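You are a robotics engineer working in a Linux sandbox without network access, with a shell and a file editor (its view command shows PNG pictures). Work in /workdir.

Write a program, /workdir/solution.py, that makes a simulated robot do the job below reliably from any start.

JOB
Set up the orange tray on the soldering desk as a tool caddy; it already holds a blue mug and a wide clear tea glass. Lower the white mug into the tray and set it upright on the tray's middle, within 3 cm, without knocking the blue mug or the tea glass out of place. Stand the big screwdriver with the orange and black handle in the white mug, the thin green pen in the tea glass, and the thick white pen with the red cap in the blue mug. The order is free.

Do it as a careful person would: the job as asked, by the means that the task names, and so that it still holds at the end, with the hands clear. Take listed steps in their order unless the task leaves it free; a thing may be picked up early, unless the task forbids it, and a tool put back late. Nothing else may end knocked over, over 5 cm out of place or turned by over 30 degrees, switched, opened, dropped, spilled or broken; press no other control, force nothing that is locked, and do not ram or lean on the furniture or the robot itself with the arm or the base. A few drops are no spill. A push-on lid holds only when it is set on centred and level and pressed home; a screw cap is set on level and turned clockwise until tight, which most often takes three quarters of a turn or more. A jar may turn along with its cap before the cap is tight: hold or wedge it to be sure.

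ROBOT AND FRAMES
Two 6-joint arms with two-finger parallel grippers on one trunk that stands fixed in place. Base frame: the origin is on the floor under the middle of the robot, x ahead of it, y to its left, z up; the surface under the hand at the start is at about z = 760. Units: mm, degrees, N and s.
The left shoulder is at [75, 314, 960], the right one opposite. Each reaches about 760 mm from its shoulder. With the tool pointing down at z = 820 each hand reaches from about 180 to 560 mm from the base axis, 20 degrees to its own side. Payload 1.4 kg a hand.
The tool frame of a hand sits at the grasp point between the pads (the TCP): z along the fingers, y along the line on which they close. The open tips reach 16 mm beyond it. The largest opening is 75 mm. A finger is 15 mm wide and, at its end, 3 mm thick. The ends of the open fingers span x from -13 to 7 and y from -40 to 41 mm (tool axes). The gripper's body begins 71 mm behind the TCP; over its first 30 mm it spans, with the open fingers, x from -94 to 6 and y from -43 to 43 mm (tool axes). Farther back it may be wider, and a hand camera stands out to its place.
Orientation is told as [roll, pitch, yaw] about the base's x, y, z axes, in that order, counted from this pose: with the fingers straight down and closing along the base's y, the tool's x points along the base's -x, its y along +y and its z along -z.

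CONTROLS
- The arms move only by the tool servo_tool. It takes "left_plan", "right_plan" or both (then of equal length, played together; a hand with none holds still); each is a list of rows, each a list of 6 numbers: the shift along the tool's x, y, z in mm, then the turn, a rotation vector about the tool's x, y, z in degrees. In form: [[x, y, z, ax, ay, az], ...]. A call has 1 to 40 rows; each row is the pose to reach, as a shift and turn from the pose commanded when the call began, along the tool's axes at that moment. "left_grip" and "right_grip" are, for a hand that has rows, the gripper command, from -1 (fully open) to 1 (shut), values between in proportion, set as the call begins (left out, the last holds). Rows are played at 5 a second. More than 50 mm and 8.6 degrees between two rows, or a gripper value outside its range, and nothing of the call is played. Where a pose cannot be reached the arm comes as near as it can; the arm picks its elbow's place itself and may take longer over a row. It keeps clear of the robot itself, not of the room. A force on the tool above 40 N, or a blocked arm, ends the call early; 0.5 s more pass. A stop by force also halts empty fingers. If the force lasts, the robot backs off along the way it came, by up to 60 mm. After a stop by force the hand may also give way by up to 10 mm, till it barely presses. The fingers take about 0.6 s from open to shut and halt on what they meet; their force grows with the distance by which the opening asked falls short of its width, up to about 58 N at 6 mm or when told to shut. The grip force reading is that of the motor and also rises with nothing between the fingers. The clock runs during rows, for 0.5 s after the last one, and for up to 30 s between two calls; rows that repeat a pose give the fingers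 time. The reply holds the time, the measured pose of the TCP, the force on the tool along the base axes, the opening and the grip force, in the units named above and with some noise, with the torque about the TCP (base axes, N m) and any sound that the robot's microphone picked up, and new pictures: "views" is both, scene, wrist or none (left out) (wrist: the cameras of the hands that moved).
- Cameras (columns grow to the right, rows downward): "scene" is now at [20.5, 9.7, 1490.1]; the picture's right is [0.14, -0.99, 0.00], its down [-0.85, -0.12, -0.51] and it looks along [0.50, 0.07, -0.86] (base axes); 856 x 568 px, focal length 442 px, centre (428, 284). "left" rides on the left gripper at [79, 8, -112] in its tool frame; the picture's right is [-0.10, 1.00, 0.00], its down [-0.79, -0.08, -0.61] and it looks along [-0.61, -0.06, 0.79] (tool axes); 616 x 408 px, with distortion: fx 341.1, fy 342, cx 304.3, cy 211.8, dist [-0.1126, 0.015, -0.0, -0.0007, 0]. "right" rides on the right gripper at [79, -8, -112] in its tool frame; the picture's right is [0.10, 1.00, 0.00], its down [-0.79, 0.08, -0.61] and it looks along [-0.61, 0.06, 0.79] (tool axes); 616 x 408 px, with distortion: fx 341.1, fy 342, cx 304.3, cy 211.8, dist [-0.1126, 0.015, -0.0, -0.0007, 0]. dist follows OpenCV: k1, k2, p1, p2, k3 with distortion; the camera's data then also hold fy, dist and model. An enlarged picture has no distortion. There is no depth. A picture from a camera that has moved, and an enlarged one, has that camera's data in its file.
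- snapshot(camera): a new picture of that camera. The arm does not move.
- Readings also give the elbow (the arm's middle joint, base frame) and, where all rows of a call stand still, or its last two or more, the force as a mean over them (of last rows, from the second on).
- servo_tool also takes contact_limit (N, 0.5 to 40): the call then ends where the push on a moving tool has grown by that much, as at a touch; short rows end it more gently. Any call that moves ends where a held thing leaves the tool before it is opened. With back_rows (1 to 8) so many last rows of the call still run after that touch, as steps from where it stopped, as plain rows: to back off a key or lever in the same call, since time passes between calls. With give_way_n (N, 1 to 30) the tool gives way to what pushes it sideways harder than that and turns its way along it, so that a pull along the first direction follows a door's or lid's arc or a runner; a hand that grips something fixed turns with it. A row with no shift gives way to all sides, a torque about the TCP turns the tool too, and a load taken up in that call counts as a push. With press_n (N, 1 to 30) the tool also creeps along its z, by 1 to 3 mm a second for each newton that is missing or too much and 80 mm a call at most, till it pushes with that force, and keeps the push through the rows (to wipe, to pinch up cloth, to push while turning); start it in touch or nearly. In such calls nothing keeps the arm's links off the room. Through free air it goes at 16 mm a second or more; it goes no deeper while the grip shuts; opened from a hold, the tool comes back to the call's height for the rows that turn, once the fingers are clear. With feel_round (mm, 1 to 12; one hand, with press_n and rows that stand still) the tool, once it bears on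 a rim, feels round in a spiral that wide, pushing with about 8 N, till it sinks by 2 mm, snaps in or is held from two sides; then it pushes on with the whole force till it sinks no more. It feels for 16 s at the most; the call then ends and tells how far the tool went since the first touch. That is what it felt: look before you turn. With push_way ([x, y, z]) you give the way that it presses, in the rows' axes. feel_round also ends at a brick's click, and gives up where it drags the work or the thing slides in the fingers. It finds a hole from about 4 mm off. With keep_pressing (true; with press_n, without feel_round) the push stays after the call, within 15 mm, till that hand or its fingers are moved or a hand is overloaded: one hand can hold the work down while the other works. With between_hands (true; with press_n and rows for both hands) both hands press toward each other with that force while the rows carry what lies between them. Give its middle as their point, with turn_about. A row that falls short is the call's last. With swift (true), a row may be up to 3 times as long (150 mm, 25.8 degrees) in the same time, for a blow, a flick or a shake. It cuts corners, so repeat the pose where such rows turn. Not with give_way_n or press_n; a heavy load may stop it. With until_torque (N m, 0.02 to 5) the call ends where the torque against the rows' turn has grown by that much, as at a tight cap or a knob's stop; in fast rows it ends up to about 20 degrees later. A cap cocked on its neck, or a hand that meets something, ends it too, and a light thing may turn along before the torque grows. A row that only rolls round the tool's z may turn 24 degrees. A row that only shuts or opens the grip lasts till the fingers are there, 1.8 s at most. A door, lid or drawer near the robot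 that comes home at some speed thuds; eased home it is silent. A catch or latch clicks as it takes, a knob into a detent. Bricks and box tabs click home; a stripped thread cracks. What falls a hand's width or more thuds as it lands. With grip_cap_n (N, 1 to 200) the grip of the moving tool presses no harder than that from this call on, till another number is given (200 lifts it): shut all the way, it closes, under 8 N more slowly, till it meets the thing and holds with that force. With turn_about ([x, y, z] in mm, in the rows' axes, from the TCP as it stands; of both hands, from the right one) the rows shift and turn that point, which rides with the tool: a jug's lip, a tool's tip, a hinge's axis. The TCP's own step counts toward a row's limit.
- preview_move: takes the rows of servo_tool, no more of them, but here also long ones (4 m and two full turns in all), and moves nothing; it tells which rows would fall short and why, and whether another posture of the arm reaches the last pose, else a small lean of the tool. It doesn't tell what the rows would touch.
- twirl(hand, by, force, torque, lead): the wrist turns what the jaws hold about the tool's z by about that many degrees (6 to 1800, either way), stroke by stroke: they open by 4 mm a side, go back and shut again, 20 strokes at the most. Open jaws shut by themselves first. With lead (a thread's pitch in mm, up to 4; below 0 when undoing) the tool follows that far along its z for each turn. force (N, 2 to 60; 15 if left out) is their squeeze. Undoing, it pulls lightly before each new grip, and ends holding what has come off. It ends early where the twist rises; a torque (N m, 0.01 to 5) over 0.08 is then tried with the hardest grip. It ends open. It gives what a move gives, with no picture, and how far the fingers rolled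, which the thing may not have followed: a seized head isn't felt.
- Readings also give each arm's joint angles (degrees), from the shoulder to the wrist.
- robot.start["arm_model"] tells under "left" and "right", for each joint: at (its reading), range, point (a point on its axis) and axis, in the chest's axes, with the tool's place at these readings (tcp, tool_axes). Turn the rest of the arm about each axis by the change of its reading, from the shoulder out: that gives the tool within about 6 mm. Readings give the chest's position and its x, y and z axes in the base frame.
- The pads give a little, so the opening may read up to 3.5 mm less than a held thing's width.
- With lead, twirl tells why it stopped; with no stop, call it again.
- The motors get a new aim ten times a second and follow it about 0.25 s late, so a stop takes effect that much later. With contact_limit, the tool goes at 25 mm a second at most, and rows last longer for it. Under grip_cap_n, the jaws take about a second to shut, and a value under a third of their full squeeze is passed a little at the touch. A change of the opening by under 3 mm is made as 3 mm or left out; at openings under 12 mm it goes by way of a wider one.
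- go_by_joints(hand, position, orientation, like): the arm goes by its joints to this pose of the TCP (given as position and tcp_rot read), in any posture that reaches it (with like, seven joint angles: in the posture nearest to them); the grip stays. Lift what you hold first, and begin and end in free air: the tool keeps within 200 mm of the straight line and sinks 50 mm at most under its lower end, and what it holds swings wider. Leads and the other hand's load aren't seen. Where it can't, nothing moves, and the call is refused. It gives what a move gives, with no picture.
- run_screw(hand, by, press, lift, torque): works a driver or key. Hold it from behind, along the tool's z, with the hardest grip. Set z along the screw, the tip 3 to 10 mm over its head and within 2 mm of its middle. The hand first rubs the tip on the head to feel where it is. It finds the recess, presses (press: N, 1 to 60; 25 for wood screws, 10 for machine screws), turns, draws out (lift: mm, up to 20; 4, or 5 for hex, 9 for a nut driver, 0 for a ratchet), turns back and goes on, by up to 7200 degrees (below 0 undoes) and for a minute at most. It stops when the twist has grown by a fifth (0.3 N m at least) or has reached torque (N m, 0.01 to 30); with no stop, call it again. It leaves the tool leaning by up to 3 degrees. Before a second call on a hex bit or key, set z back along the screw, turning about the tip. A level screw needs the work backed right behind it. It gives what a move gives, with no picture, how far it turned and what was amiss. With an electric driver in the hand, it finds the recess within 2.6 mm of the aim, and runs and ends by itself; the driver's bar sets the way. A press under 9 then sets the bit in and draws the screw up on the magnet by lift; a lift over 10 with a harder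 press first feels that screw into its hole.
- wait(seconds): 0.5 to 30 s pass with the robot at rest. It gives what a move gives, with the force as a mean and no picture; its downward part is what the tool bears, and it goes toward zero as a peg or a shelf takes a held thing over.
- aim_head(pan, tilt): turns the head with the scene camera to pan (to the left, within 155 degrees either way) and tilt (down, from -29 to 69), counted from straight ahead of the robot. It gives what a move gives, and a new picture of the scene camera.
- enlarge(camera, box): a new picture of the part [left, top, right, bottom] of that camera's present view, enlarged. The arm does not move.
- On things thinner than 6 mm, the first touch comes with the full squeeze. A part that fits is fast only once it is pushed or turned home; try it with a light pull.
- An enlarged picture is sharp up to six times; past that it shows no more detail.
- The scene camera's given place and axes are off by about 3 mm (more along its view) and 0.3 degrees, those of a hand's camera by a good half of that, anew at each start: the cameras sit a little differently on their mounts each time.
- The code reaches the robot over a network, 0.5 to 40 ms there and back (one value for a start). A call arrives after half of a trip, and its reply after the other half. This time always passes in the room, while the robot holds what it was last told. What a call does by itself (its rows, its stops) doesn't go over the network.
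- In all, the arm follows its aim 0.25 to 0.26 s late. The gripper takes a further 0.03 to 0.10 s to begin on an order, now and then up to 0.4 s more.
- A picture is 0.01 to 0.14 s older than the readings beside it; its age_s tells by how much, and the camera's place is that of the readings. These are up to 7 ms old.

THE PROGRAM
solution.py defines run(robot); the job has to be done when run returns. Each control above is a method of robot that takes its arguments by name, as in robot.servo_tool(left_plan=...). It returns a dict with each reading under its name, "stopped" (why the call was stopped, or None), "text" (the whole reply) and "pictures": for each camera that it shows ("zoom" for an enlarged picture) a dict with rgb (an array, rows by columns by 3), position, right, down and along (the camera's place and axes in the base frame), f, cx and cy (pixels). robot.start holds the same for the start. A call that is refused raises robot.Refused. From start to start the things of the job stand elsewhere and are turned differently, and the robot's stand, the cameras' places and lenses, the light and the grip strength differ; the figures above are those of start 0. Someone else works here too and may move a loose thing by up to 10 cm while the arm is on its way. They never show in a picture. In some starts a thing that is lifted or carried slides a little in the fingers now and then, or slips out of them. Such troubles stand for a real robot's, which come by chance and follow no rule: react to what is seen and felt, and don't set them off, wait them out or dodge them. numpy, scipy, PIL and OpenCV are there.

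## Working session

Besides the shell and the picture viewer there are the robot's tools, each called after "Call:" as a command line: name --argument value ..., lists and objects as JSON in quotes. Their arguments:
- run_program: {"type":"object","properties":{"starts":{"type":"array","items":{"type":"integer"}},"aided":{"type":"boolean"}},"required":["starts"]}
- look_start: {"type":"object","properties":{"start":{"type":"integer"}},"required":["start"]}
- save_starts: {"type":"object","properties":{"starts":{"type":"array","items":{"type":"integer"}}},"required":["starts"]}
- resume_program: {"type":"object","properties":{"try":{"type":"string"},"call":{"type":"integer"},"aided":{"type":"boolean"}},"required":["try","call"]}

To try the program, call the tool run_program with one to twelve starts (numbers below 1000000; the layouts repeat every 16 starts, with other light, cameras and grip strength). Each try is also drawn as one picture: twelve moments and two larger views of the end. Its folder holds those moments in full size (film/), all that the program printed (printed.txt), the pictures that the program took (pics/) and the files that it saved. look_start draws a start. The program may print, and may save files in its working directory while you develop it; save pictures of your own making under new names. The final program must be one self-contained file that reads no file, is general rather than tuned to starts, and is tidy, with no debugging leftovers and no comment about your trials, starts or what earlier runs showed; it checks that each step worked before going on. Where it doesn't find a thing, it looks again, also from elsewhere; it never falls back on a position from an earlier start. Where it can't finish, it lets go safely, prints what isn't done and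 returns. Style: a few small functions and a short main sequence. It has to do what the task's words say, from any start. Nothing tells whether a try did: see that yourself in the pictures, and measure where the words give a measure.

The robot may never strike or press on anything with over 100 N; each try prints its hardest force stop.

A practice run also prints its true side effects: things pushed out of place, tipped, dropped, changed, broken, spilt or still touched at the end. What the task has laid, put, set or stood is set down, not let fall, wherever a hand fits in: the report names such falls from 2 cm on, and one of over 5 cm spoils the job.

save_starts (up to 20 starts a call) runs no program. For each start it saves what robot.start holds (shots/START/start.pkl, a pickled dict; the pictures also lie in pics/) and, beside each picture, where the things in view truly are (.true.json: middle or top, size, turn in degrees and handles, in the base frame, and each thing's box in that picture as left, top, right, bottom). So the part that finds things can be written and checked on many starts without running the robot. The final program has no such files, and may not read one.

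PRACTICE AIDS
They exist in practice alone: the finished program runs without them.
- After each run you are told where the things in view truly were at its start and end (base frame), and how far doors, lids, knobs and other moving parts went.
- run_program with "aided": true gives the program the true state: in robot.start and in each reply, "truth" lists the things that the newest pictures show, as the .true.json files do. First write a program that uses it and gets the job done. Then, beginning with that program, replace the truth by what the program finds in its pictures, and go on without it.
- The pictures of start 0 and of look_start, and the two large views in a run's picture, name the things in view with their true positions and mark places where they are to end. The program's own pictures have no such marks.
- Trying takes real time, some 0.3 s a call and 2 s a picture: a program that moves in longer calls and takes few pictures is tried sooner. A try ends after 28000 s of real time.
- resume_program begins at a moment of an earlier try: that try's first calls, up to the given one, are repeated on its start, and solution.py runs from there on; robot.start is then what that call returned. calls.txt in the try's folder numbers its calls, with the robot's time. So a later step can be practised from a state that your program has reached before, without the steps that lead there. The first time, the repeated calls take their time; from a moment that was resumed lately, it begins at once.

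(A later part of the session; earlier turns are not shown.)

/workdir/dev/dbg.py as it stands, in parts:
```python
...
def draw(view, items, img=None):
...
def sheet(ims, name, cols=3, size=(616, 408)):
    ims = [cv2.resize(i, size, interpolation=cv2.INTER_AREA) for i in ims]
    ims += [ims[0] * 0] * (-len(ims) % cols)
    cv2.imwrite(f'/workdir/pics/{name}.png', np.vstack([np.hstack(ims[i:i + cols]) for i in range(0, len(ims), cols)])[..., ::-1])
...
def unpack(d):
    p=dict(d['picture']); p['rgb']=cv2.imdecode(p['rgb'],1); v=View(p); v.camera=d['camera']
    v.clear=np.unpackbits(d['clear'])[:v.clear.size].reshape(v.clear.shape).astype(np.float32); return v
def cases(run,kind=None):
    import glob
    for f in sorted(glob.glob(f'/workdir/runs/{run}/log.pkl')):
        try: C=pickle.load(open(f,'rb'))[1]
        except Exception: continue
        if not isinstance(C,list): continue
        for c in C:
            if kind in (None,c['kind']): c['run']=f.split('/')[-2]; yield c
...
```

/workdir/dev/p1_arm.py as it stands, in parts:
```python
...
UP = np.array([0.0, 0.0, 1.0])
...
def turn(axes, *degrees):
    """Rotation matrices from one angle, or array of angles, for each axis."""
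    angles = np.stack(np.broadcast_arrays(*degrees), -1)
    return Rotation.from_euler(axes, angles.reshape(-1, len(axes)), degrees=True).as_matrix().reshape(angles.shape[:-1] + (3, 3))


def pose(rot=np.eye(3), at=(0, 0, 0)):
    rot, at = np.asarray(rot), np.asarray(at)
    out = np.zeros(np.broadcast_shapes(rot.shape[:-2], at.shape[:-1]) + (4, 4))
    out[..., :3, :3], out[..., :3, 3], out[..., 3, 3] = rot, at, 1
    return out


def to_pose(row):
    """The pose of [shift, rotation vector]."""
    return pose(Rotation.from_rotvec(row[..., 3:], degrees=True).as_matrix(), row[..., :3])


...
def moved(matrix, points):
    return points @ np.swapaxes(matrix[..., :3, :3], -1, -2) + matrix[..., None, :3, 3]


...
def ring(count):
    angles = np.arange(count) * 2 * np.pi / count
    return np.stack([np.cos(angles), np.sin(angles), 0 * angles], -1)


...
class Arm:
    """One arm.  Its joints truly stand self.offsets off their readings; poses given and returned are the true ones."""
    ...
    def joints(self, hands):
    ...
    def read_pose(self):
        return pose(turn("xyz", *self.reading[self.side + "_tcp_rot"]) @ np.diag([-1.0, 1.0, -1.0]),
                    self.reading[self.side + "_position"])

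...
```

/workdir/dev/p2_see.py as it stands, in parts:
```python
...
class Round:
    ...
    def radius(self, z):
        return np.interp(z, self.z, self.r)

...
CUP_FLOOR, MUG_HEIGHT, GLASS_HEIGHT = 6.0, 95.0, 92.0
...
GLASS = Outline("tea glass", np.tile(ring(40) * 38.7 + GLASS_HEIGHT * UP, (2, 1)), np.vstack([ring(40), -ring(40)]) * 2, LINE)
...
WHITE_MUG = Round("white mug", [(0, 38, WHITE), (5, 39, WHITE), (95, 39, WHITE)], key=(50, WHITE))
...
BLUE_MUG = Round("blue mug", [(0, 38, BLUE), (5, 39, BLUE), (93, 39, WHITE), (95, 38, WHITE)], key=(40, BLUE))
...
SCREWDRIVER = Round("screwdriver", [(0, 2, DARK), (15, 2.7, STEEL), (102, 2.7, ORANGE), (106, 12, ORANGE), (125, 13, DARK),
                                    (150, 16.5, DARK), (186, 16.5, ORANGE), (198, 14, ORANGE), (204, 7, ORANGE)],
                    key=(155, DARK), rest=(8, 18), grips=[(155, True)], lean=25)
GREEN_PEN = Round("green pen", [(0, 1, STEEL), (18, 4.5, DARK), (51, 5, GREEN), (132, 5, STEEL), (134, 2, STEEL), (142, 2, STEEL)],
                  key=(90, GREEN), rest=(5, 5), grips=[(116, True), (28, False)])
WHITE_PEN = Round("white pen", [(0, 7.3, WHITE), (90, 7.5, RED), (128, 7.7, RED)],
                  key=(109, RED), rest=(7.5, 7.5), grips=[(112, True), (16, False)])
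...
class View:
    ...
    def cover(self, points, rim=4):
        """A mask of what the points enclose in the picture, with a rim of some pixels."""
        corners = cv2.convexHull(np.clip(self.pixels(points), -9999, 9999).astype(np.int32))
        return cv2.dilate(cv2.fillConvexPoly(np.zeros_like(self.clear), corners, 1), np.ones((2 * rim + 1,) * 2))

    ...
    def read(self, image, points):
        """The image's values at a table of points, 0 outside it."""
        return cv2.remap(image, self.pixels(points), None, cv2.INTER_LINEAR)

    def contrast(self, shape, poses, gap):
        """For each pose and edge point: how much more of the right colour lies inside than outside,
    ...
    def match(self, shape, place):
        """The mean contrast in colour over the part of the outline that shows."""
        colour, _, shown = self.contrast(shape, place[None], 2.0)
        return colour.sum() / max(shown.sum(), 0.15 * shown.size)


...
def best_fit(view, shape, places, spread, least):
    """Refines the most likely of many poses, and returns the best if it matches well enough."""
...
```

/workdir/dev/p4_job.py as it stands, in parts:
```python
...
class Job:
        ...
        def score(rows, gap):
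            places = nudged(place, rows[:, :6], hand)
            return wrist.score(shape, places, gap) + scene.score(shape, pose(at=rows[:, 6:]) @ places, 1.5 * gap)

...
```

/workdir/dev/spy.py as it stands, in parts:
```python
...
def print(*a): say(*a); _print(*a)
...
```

View /workdir/runs/015_start2/sheet2.jpg

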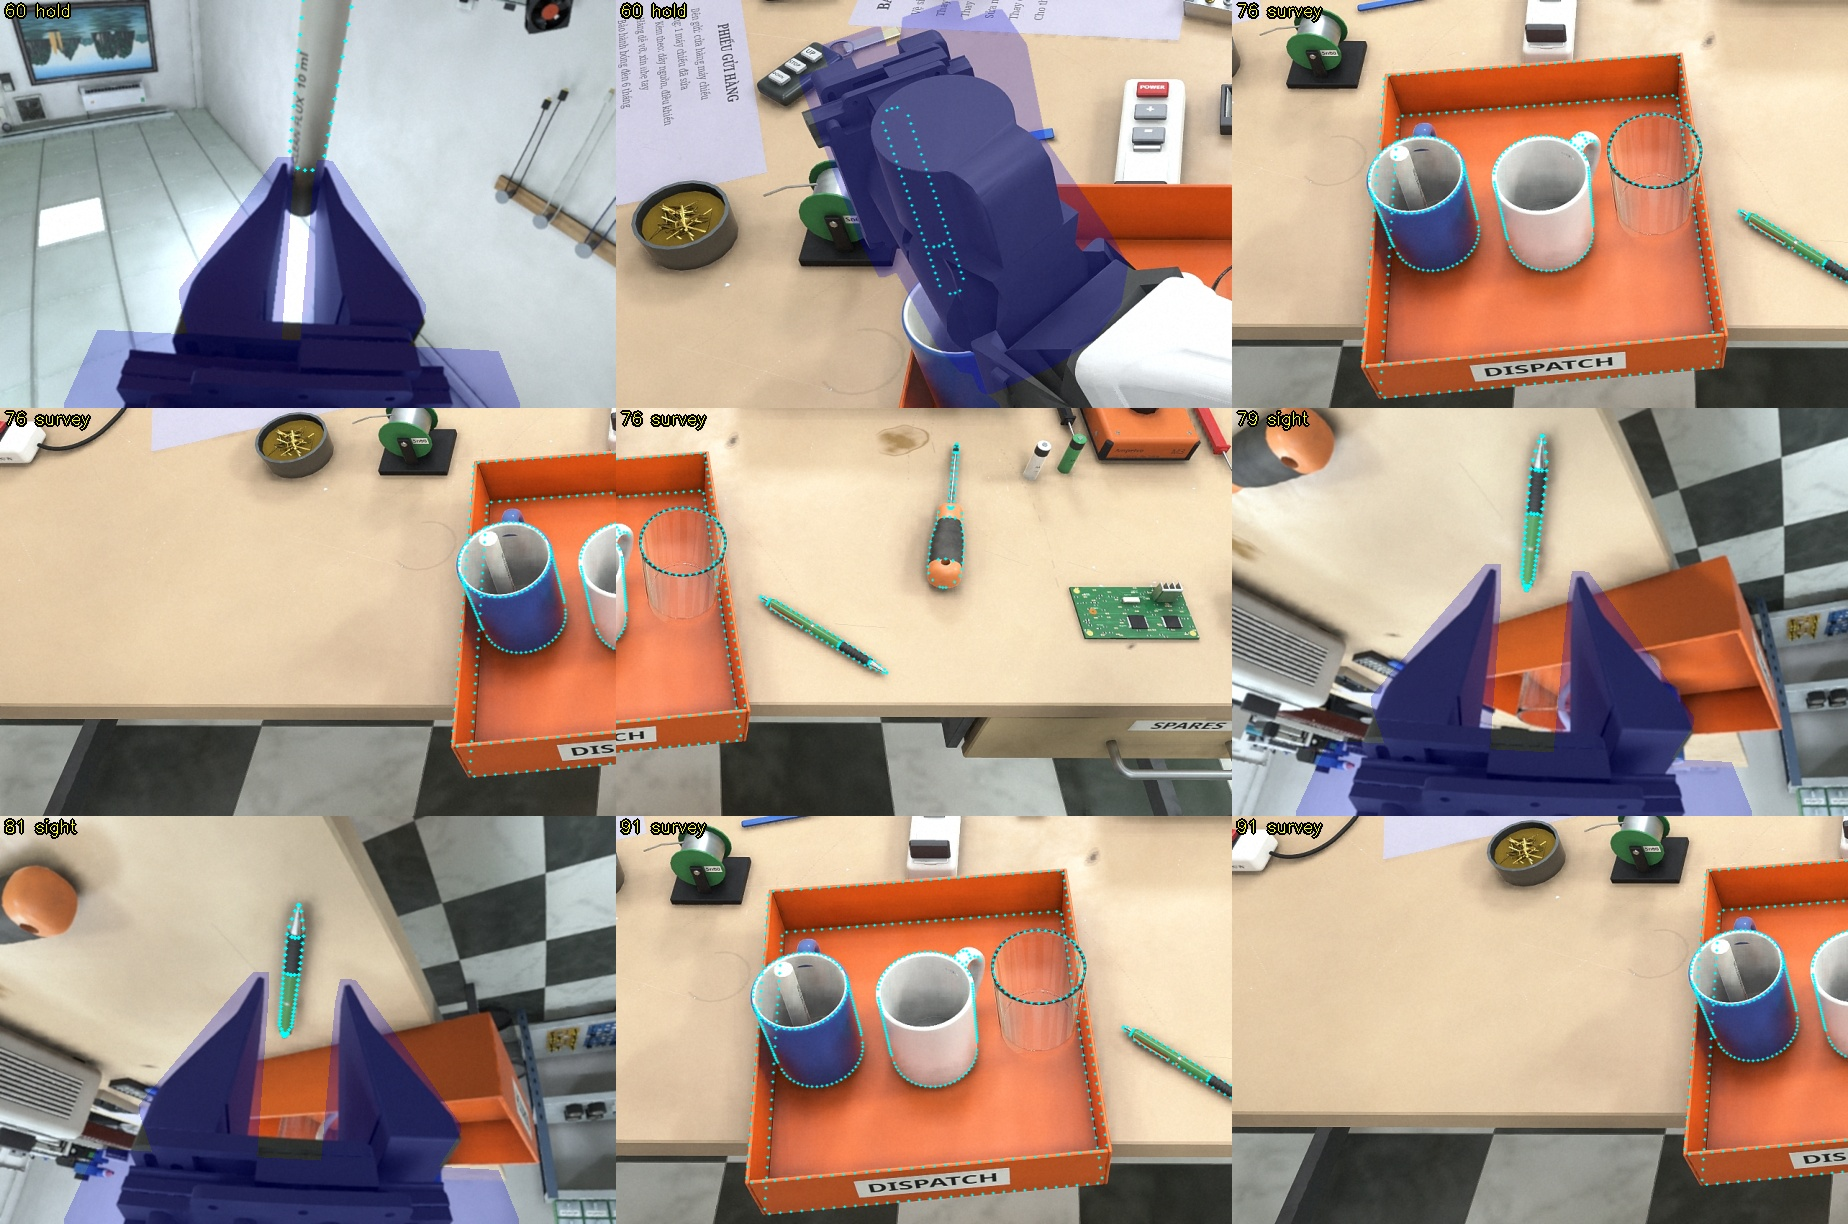

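```bash
cd /workdir; cat > dev/t11.py <<'E'
exec(open('/workdir/dev/p1_arm.py').read()); import pickle,sys
np.set_printoptions(precision=1, suppress=True, linewidth=200)
class R: pass
for run in sys.argv[2:]:
    L,C=pickle.load(open(f'/workdir/runs/{run}/log.pkl','rb'))
    side=sys.argv[1]
    r=R(); r.start=pickle.load(open(f"/workdir/shots/{int(run.split('start')[1])}/start.pkl",'rb')); a=Arm(r,side)
    for i,(k,arg,rep) in enumerate(L):
        if side+'_plan' not in arg: continue
        rows=np.array(arg[side+'_plan']); prev=a.read_pose(); a.command=a.command@to_pose(rows[-1]); a.reading=rep
        m=a.read_pose(); tag=''
        if 'press_n' in arg: tag='PRESS'
        if rep['stopped']: tag+='STOP'
        if np.abs(rows).max()>0 or tag:
            print(i+1,len(rows),'at',m[:3,3].round(),'mv',m[:3,3]-prev[:3,3],'meas-cmd',m[:3,3]-a.command[:3,3],'J',a.joints(m)-a.joints(a.command),'F',rep[side+'_wrist_force'][2],tag)
        if tag: a.command=m
E
python dev/t11.py right 015_start6 | cut -c1-170
```

```text
3 5 at [ 396. -300.  947.] mv [-0.2 -0.6 62.7] meas-cmd [-0.2 -0.6 -7.3] J [-0.1  1.1  0.3 -0.3 -0.  -0.1] F -3.4 
4 16 at [ 200. -560.  964.] mv [-196.1 -259.7   17.2] meas-cmd [0.4 0.1 4.2] J [ 0.1 -0.5 -0.4  0.4 -0.1  0. ] F 0.8 
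47 33 at [ 399.    7. 1023.] mv [198.5 566.6  58.9] meas-cmd [ 0.3 -3.   3.1] J [-0.3 -0.4 -0.1  0.4  0.1 -0.1] F -0.8 
50 15 at [ 417. -271.  868.] mv [  17.8 -277.8 -154.6] meas-cmd [-1.3  1.2 -4.3] J [ 0.1  0.5  0.2 -0.2  0.3  0. ] F 0.0 
52 5 at [ 427. -224.  834.] mv [  9.7  47.1 -34.4] meas-cmd [-0.7 -4.   2.6] J [-0.5 -0.6  0.3  0.4  0.  -0.9] F 1.8 
53 1 at [ 426. -217.  827.] mv [-0.5  6.4 -6.6] meas-cmd [-0.3 -2.9  2.9] J [-0.3 -0.5  0.2  0.3 -0.2 -0.5] F 1.1 
55 3 at [ 428. -219.  810.] mv [  1.4  -2.  -16.9] meas-cmd [2.6 0.6 6.3] J [-0.1 -0.7 -0.5  0.5  0.  -0.1] F 1.4 
56 4 at [ 423. -226.  785.] mv [ -4.8  -6.7 -25.1] meas-cmd [1.9 1.1 4.6] J [-0.1 -0.8 -0.   0.1  0.3 -0.2] F 2.6 
57 12 at [ 424. -225.  777.] mv [ 0.9  0.6 -8.2] meas-cmd [ 2.8  1.7 -3.6] J [-0.   0.2  0.2 -1.4  0.3 -0.1] F 5.7 PRESS
59 9 at [ 426. -225.  825.] mv [ 3.3  0.2 47.5] meas-cmd [ -6.2  -3.3 -19.2] J [-0.   2.   1.7 -1.9 -0.2 -0. ] F -3.6 
60 24 at [504. 191. 988.] mv [ 77.9 416.6 163.2] meas-cmd [  1.4  -6.1 -16.2] J [-0.4  0.4  1.5 -0.1 -0.3 -0.2] F -0.3 
63 4 at [506. 214. 997.] mv [ 1.6 22.3  9.3] meas-cmd [ 2.6 -4.1 -9.6] J [-0.4  0.4  0.6  0.   0.   0.1] F 1.1 
64 1 at [504. 213. 991.] mv [-2.1 -0.5 -6.7] meas-cmd [ 1.4 -2.7 -9.2] J [-0.3  0.4  0.8 -0.7 -0.   0.3] F 2.1 
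67 3 at [499. 182. 949.] mv [ -4.3 -30.9 -41.9] meas-cmd [ -1.4   0.2 -29.5] J [ 0.2  2.3  1.1 -1.3 -0.3  0.4] F -2.0 
68 2 at [501. 177. 969.] mv [ 1.9 -4.9 20.7] meas-cmd [ -1.4  -1.2 -29.2] J [ 0.   1.9  1.4 -0.8 -0.2  0.5] F -2.8 
69 3 at [502. 178. 967.] mv [ 0.4  1.1 -2.3] meas-cmd [-0.2  0.3 -9.2] J [ 0.   0.8  0.1 -0.2  0.   0.3] F 2.1 
70 3 at [501. 178. 970.] mv [-0.4 -0.4  3.1] meas-cmd [ -0.9  -1.3 -23. ] J [-0.1  1.3  1.9 -1.9  0.3  0.1] F -2.3 
71 2 at [509. 187. 981.] mv [ 7.9  8.8 10.7] meas-cmd [ -1.8  -1.2 -13. ] J [ 0.  -0.   2.6 -2.2  0.1 -0.1] F -2.2 
74 2 at [516. 199. 984.] mv [ 7.  12.   2.6] meas-cmd [ 2.7 -4.1 -9.4] J [-0.5  0.4  0.7 -0.2  0.3 -0. ] F -0.1 
75 1 at [511. 203. 980.] mv [-5.   4.2 -3.3] meas-cmd [ 2.1 -2.8 -9.3] J [-0.4  0.6  0.3  0.   0.2  0.2] F 1.6 
78 1 at [509. 204. 974.] mv [-2.2  1.2 -4.8] meas-cmd [  1.7  -2.4 -19.3] J [-0.3  1.4  0.3  0.3  0.4  0.1] F -0.2 
79 1 at [509. 203. 972.] mv [ 0.  -0.5 -1.9] meas-cmd [  1.5  -1.8 -29.5] J [-0.3  2.1  1.1 -0.8  0.5  0.1] F -0.3 
80 1 at [508. 202. 977.] mv [-0.4 -1.4  4.7] meas-cmd [  0.9  -2.5 -35. ] J [-0.3  2.2  1.8 -1.1  0.2  0.4] F -2.7 
81 3 at [507. 202. 969.] mv [-1.2  0.7 -8. ] meas-cmd [  0.5  -1.  -21.6] J [-0.2  1.6  0.4 -0.1  0.2  0.6] F 0.0 
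82 5 at [508. 200. 949.] mv [  0.3  -2.3 -19.3] meas-cmd [ 1.1 -0.9 -6.1] J [-0.2  0.6 -0.1  0.2  0.2  0.7] F 1.7 
83 5 at [504. 198. 910.] mv [ -4.1  -2.3 -39.5] meas-cmd [-0.9 -1.5 -8.7] J [-0.1  0.5  0.6 -0.6  0.   0.3] F 0.7 
84 3 at [504. 197. 891.] mv [  0.3  -0.5 -19.1] meas-cmd [-1.2 -1.7 -9. ] J [-0.   0.6  0.5 -0.2  0.   0.2] F 2.7 
85 12 at [507. 202. 884.] mv [ 2.9  4.3 -7.2] meas-cmd [  1.7   2.6 -16.2] J [ 0.   2.6  0.9 -5.3 -0.1  0.2] F 3.7 PRESS
87 12 at [447. 146. 899.] mv [-59.2 -55.2  19.2] meas-cmd [ -0.7  -2.3 -28. ] J [-0.2  2.7 -0.8  1.8  0.4 -0.1] F -1.2 
88 40 at [ 224. -565.  962.] mv [-223.6 -710.8   62.8] meas-cmd [-1.7 -1.4  6.6] J [ 1.   0.1 -1.5  1.5 -2.9  1. ] F -3.0 
89 5 at [ 204. -563.  970.] mv [-19.9   2.1   8.5] meas-cmd [-0.6 -0.5  8.2] J [ 1.1 -0.2 -1.7  1.7 -2.4  1. ] F -2.5 
95 33 at [ 472. -232.  857.] mv [ 268.3  331.  -113.8] meas-cmd [-3.4 -4.7 -4.4] J [-0.2  1.3 -0.5  1.2 -0.7  0.6] F 1.1 
97 4 at [ 477. -191.  826.] mv [  5.4  40.7 -30.8] meas-cmd [-4.6 -9.7 -6.1] J [-0.4  1.   0.6  0.9 -1.2 -0.2] F 0.7 
99 3 at [ 480. -196.  809.] mv [  2.   -5.1 -17.7] meas-cmd [-4.6 -5.  -5.6] J [ 0.1  1.5 -0.5  1.3 -1.4  0.6] F 0.6 
100 3 at [ 480. -207.  791.] mv [  1.  -11.1 -17.8] meas-cmd [-4.4 -5.8 -4.9] J [ 0.   0.9  0.5  0.5 -1.4  0.2] F 0.8 
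101 12 at [ 481. -208.  779.] mv [  0.7  -0.8 -12.1] meas-cmd [ -3.7  -6.6 -17. ] J [-0.1  2.   1.1 -1.5 -1.4  0.1] F 5.3 PRESS
103 9 at [ 484. -207.  826.] mv [ 3.4  1.2 46.6] meas-cmd [ -4.5  -2.2 -23.3] J [-0.1  2.2  1.7 -2.   0.1  0. ] F -2.9 
104 21 at [ 518.    2. 1002.] mv [ 34.6 209.  176.6] meas-cmd [  3.4  -4.2 -23.2] J [-0.6  1.6  1.8 -1.5  0.1 -0.2] F 1.0 
107 2 at [508.   9. 988.] mv [ -9.6   6.4 -13.9] meas-cmd [  3.6  -3.6 -22.1] J [-0.6  1.9  1.1 -1.2  0.1  0.2] F 1.2 
110 1 at [505.   9. 989.] mv [-3.3 -0.2  1.1] meas-cmd [  3.2  -2.3 -22.2] J [-0.4  2.2  0.6 -0.7  0.   0.3] F 1.3 
111 3 at [503.   7. 970.] mv [ -2.2  -1.8 -18.5] meas-cmd [  1.4  -1.6 -18.1] J [-0.3  1.7  1.  -1.4  0.3  0.5] F 1.0 
112 4 at [501.   5. 952.] mv [ -1.9  -1.8 -18.5] meas-cmd [-1.3 -0.7 -9.8] J [-0.1  0.5  1.4 -1.7  0.2  0.5] F 1.8 
113 4 at [502.   3. 922.] mv [  1.   -1.9 -29.7] meas-cmd [-1.8  0.4 -8.6] J [ 0.1  0.7  0.9 -1.2  0.1  0.5] F 2.7 
114 4 at [502.  -1. 897.] mv [  0.2  -4.1 -24.9] meas-cmd [-1.2 -1.  -9.5] J [-0.1  0.9  0.5 -0.7  0.1  0.1] F 2.5 
115 12 at [506.   1. 891.] mv [ 3.2  2.1 -6. ] meas-cmd [  2.    1.1 -15.5] J [-0.1  1.9  1.7 -4.5  0.3  0.3] F 4.3 PRESS
117 12 at [471. -60. 931.] mv [-32.8 -59.7  47.6] meas-cmd [  0.3  -0.9 -18.6] J [ 0.   2.1  0.7 -1.1 -0.5 -0.2] F -0.7 
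118 31 at [ 204. -562.  958.] mv [-267.1 -502.4   27.1] meas-cmd [-1.8 -0.5 -0.8] J [ 0.3 -0.3  0.5 -0.4 -1.2  0.3] F -1.7 
124 21 at [ 529. -309.  841.] mv [ 325.9  253.7 -117.2] meas-cmd [ -7.9  -4.2 -10.8] J [-0.4  0.4  1.7 -0.7 -0.1 -0.8] F 0.2 
126 4 at [ 553. -361.  824.] mv [ 23.9 -52.1 -16.3] meas-cmd [ -7.8  -4.5 -10.8] J [-0.2  0.6  1.2 -0.3 -1.  -0.4] F 0.9 
128 3 at [ 561. -374.  807.] mv [  8.  -12.4 -17.3] meas-cmd [ -8.3  -3.8 -10.7] J [-0.1  0.2  2.  -1.  -1.2 -0.1] F 1.0 
129 3 at [ 567. -382.  791.] mv [  6.   -8.2 -16.1] meas-cmd [-6.9 -3.7 -9.2] J [-0.2  0.4  1.3 -0.6 -1.  -0.2] F 2.4 
130 12 at [ 570. -382.  780.] mv [  3.1  -0.8 -11.3] meas-cmd [ -3.8  -4.5 -20.5] J [-0.2  1.7  1.7 -3.  -1.  -0.3] F 5.3 PRESS
132 9 at [ 571. -383.  826.] mv [ 0.5 -0.1 48.3] meas-cmd [ -8.3   0.9 -28. ] J [-0.   2.2  2.  -1.7  0.1 -0.1] F -3.4 
133 33 at [ 484.  152. 1017.] mv [-86.8 535.1 190.9] meas-cmd [  0.8  -2.9 -13.8] J [-0.3  0.6  0.8  0.  -0.1  1.1] F 2.0 
136 2 at [478. 156. 992.] mv [ -5.5   3.5 -24.9] meas-cmd [ -0.8  -3.6 -36.4] J [-0.4  2.2  2.  -0.6  0.7  1. ] F -2.5 
137 2 at [ 480.  156. 1018.] mv [ 1.   0.3 26.1] meas-cmd [ -0.1  -3.4 -32.7] J [-0.4  1.7  2.1 -0.6  0.6  0.9] F -0.5 
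140 1 at [ 480.  156. 1017.] mv [ 0.1 -0.1 -1.1] meas-cmd [ -0.4  -3.9 -30. ] J [-0.4  1.4  2.3 -0.9  0.8  0.4] F -3.0 
141 4 at [ 480.  153. 1011.] mv [ 0.4 -3.2 -6.2] meas-cmd [ -1.2  -1.1 -12.5] J [ 0.   0.6  0.8 -0.1 -0.1  0.3] F 2.9 
142 6 at [479. 145. 970.] mv [ -1.1  -7.9 -41.3] meas-cmd [ -3.4  -2.  -12.8] J [ 0.1  0.4  1.1 -0.1 -0.3  0.6] F 1.0 
143 3 at [482. 142. 946.] mv [  3.3  -2.8 -23.2] meas-cmd [ -2.4  -1.3 -12.8] J [-0.1  0.6  0.7  0.2  0.3  0.8] F 1.4 
144 4 at [480. 138. 922.] mv [ -2.1  -4.2 -24.8] meas-cmd [ -3.8  -0.7 -13.8] J [0.1 0.7 0.7 0.3 0.2 1. ] F 1.0 
145 12 at [482. 139. 909.] mv [  1.9   1.1 -12.3] meas-cmd [ -1.9   0.4 -26.1] J [ 0.1  4.4  0.7 -5.7  0.3  0.5] F 3.3 PRESS
147 12 at [414.  82. 914.] mv [-67.3 -57.6   8.6] meas-cmd [  1.3  -1.8 -16.8] J [-0.4  1.8 -0.2  0.5  0.5  0.2] F -4.6 
148 40 at [ 222. -559.  980.] mv [-192.2 -641.    66.3] meas-cmd [-0.5 -0.4  1. ] J [ 0.4 -0.6  0.5 -0.5 -1.   0.3] F -0.1 
149 5 at [ 200. -555.  970.] mv [-21.6   4.  -10. ] meas-cmd [-1.4  1.2  0.8] J [ 0.5 -0.9  0.8 -0.5 -1.1  0.3] F -1.7 
```

```bash
cd /workdir/dev; cat > t12.py <<'E'
for f in ('p1_arm','p2_see','dbg'): exec(open(f'/workdir/dev/{f}.py').read())
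CUPS = {WHITE_PEN: BLUE_MUG, GREEN_PEN: GLASS, SCREWDRIVER: WHITE_MUG}
def leaning(stick, foot, way, tip_down):
    x,y,z=np.moveaxis(way,-1,0)
    up = pose(turn("ZY", np.degrees(np.arctan2(y,x)), np.degrees(np.arctan2(np.hypot(x,y),z))), foot)
    return up if tip_down else up @ pose(turn("X", 180), stick.length * UP)
def find_standing(view, stick, cup):
    feet = np.vstack([ring(14)*28, ring(6)*14])[:,None] + CUP_FLOOR*UP
    rim = ring(32)*(36-stick.radius(100)) + MUG_HEIGHT*UP
    places = np.vstack([leaning(stick, feet+cup[:3,3], rim-feet, td).reshape(-1,4,4) for _,td in stick.grips])
    return best_fit(view, stick, places, (2,2,2,3,3,0), -1)
ims=[]
for c in cases('01[45]*','survey'):
    v=unpack(c['views'][1]); P={SH[k]:p for k,p in c['places'].items()}
    for m in (BLUE_MUG,WHITE_MUG):
        if m in P: v.clear*=1-v.cover(moved(P[m],m.skin),0)*(1-v.cover(moved(P[m],ring(24)*37+95*UP),0))
    out=[]; items=[]
    for s,cup in CUPS.items():
        t=time.time(); f=find_standing(v,s,P[cup]); tr=[t['centre'][2] for t in c['truth'] if t['name']=={'screwdriver': 'cross screwdriver', 'green pen': 'pen', 'white pen': 'flux pen'}[s.name]]
        out.append(f"{s.name} {tr} m{v.match(s,f):.2f} s{v.score(s,f[None])[0]:.2f} sh{v.contrast(s,f[None],2.)[2].mean():.2f}"); items.append((s,f))
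    print(c['run'],c['n'],*out,sep=' | '); 
    if c['n']>70: ims.append(draw(v,items)[40:400,150:700])
sheet(ims[::2][:12],'stand',4,(450,295))
E
OPENBLAS_NUM_THREADS=1 python t12.py
```

```text
014_start1 | 8 | white pen [767.0] m0.26 s0.20 sh0.42 | green pen [765.0] m0.25 s0.47 sh1.00 | screwdriver [775.0] m0.00 s0.00 sh0.00
014_start1 | 42 | white pen [767.0] m0.22 s0.19 sh0.45 | green pen [765.0] m0.25 s0.47 sh1.00 | screwdriver [775.0] m0.17 s0.24 sh0.50
014_start1 | 75 | white pen [834.0] m0.61 s0.67 sh0.85 | green pen [765.0] m0.24 s0.46 sh1.00 | screwdriver [775.0] m0.20 s0.25 sh0.52
014_start1 | 105 | white pen [834.0] m0.61 s0.67 sh0.85 | green pen [832.0] m0.62 s0.75 sh1.00 | screwdriver [775.0] m0.09 s0.24 sh0.66
014_start1 | 135 | white pen [834.0] m0.62 s0.67 sh0.85 | green pen [832.0] m0.61 s0.75 sh1.00 | screwdriver [860.0] m0.68 s0.58 sh0.62
015_start2 | 8 | white pen [767.0] m0.19 s0.17 sh0.36 | green pen [765.0] m0.25 s0.42 sh1.00 | screwdriver [775.0] m0.00 s0.00 sh0.03
015_start2 | 41 | white pen [767.0] m0.23 s0.18 sh0.35 | green pen [765.0] m0.24 s0.43 sh1.00 | screwdriver [775.0] m0.09 s0.20 sh0.56
015_start2 | 76 | white pen [834.0] m0.54 s0.62 sh0.85 | green pen [765.0] m0.24 s0.47 sh1.00 | screwdriver [775.0] m0.14 s0.21 sh0.94
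015_start2 | 91 | white pen [834.0] m0.55 s0.62 sh0.85 | green pen [765.0] m0.25 s0.47 sh1.00 | screwdriver [775.0] m0.15 s0.20 sh0.94
015_start2 | 109 | white pen [834.0] m0.55 s0.63 sh0.85 | green pen [765.0] m0.24 s0.47 sh1.00 | screwdriver [775.0] m0.14 s0.20 sh0.94
015_start2 | 124 | white pen [834.0] m0.55 s0.63 sh0.85 | green pen [765.0] m0.25 s0.48 sh1.00 | screwdriver [775.0] m0.14 s0.21 sh0.94
015_start2 | 141 | white pen [834.0] m0.55 s0.63 sh0.85 | green pen [765.0] m0.24 s0.47 sh1.00 | screwdriver [775.0] m0.14 s0.20 sh0.95
015_start2 | 171 | white pen [834.0] m0.53 s0.61 sh0.85 | green pen [832.0] m0.67 s0.73 sh0.93 | screwdriver [775.0] m0.14 s0.21 sh0.94
015_start2 | 197 | white pen [834.0] m0.53 s0.62 sh0.85 | green pen [832.0] m0.68 s0.73 sh0.93 | screwdriver [15.0] m0.14 s0.20 sh0.95
015_start3 | 8 | white pen [767.0] m0.07 s0.21 sh0.56 | green pen [765.0] m0.26 s0.48 sh1.00 | screwdriver [775.0] m0.28 s0.09 sh0.14
015_start3 | 22 | white pen [767.0] m0.09 s0.23 sh0.59 | green pen [765.0] m0.26 s0.48 sh1.00 | screwdriver [775.0] m0.00 s0.00 sh0.00
015_start3 | 57 | white pen [767.0] m0.10 s0.22 sh0.55 | green pen [765.0] m0.26 s0.48 sh1.00 | screwdriver [775.0] m0.17 s0.21 sh0.37
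015_start4 | 8 | white pen [767.0] m0.22 s0.17 sh0.37 | green pen [765.0] m0.23 s0.46 sh1.00 | screwdriver [775.0] m0.00 s0.00 sh0.00
015_start4 | 45 | white pen [767.0] m0.20 s0.20 sh0.37 | green pen [765.0] m0.26 s0.49 sh1.00 | screwdriver [775.0] m0.11 s0.21 sh0.55
015_start4 | 89 | white pen [834.0] m0.61 s0.66 sh0.86 | green pen [765.0] m0.27 s0.50 sh1.00 | screwdriver [775.0] m0.14 s0.20 sh0.98
015_start4 | 108 | white pen [834.0] m0.60 s0.65 sh0.85 | green pen [765.0] m0.27 s0.50 sh1.00 | screwdriver [775.0] m0.14 s0.20 sh0.97
015_start4 | 139 | white pen [834.0] m0.58 s0.65 sh0.86 | green pen [767.0] m0.27 s0.49 sh1.00 | screwdriver [775.0] m0.17 s0.20 sh0.54
015_start4 | 170 | white pen [834.0] m0.61 s0.67 sh0.86 | green pen [767.0] m0.27 s0.50 sh1.00 | screwdriver [863.0] m0.61 s0.55 sh0.63
015_start6 | 8 | white pen [767.0] m0.19 s0.16 sh0.38 | green pen [765.0] m0.20 s0.44 sh1.00 | screwdriver [775.0] m0.05 s0.19 sh0.69
015_start6 | 46 | white pen [767.0] m0.11 s0.19 sh0.53 | green pen [765.0] m0.25 s0.49 sh1.00 | screwdriver [775.0] m0.13 s0.23 sh0.77
015_start6 | 93 | white pen [834.0] m0.57 s0.50 sh0.61 | green pen [765.0] m0.26 s0.49 sh1.00 | screwdriver [775.0] m0.15 s0.24 sh0.76
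015_start6 | 122 | white pen [834.0] m0.51 s0.58 sh0.88 | green pen [832.0] m0.65 s0.76 sh0.97 | screwdriver [775.0] m0.15 s0.23 sh0.75
015_start6 | 153 | white pen [834.0] m0.53 s0.59 sh0.87 | green pen [832.0] m0.65 s0.76 sh0.97 | screwdriver [862.0] m0.47 s0.49 sh0.67
```

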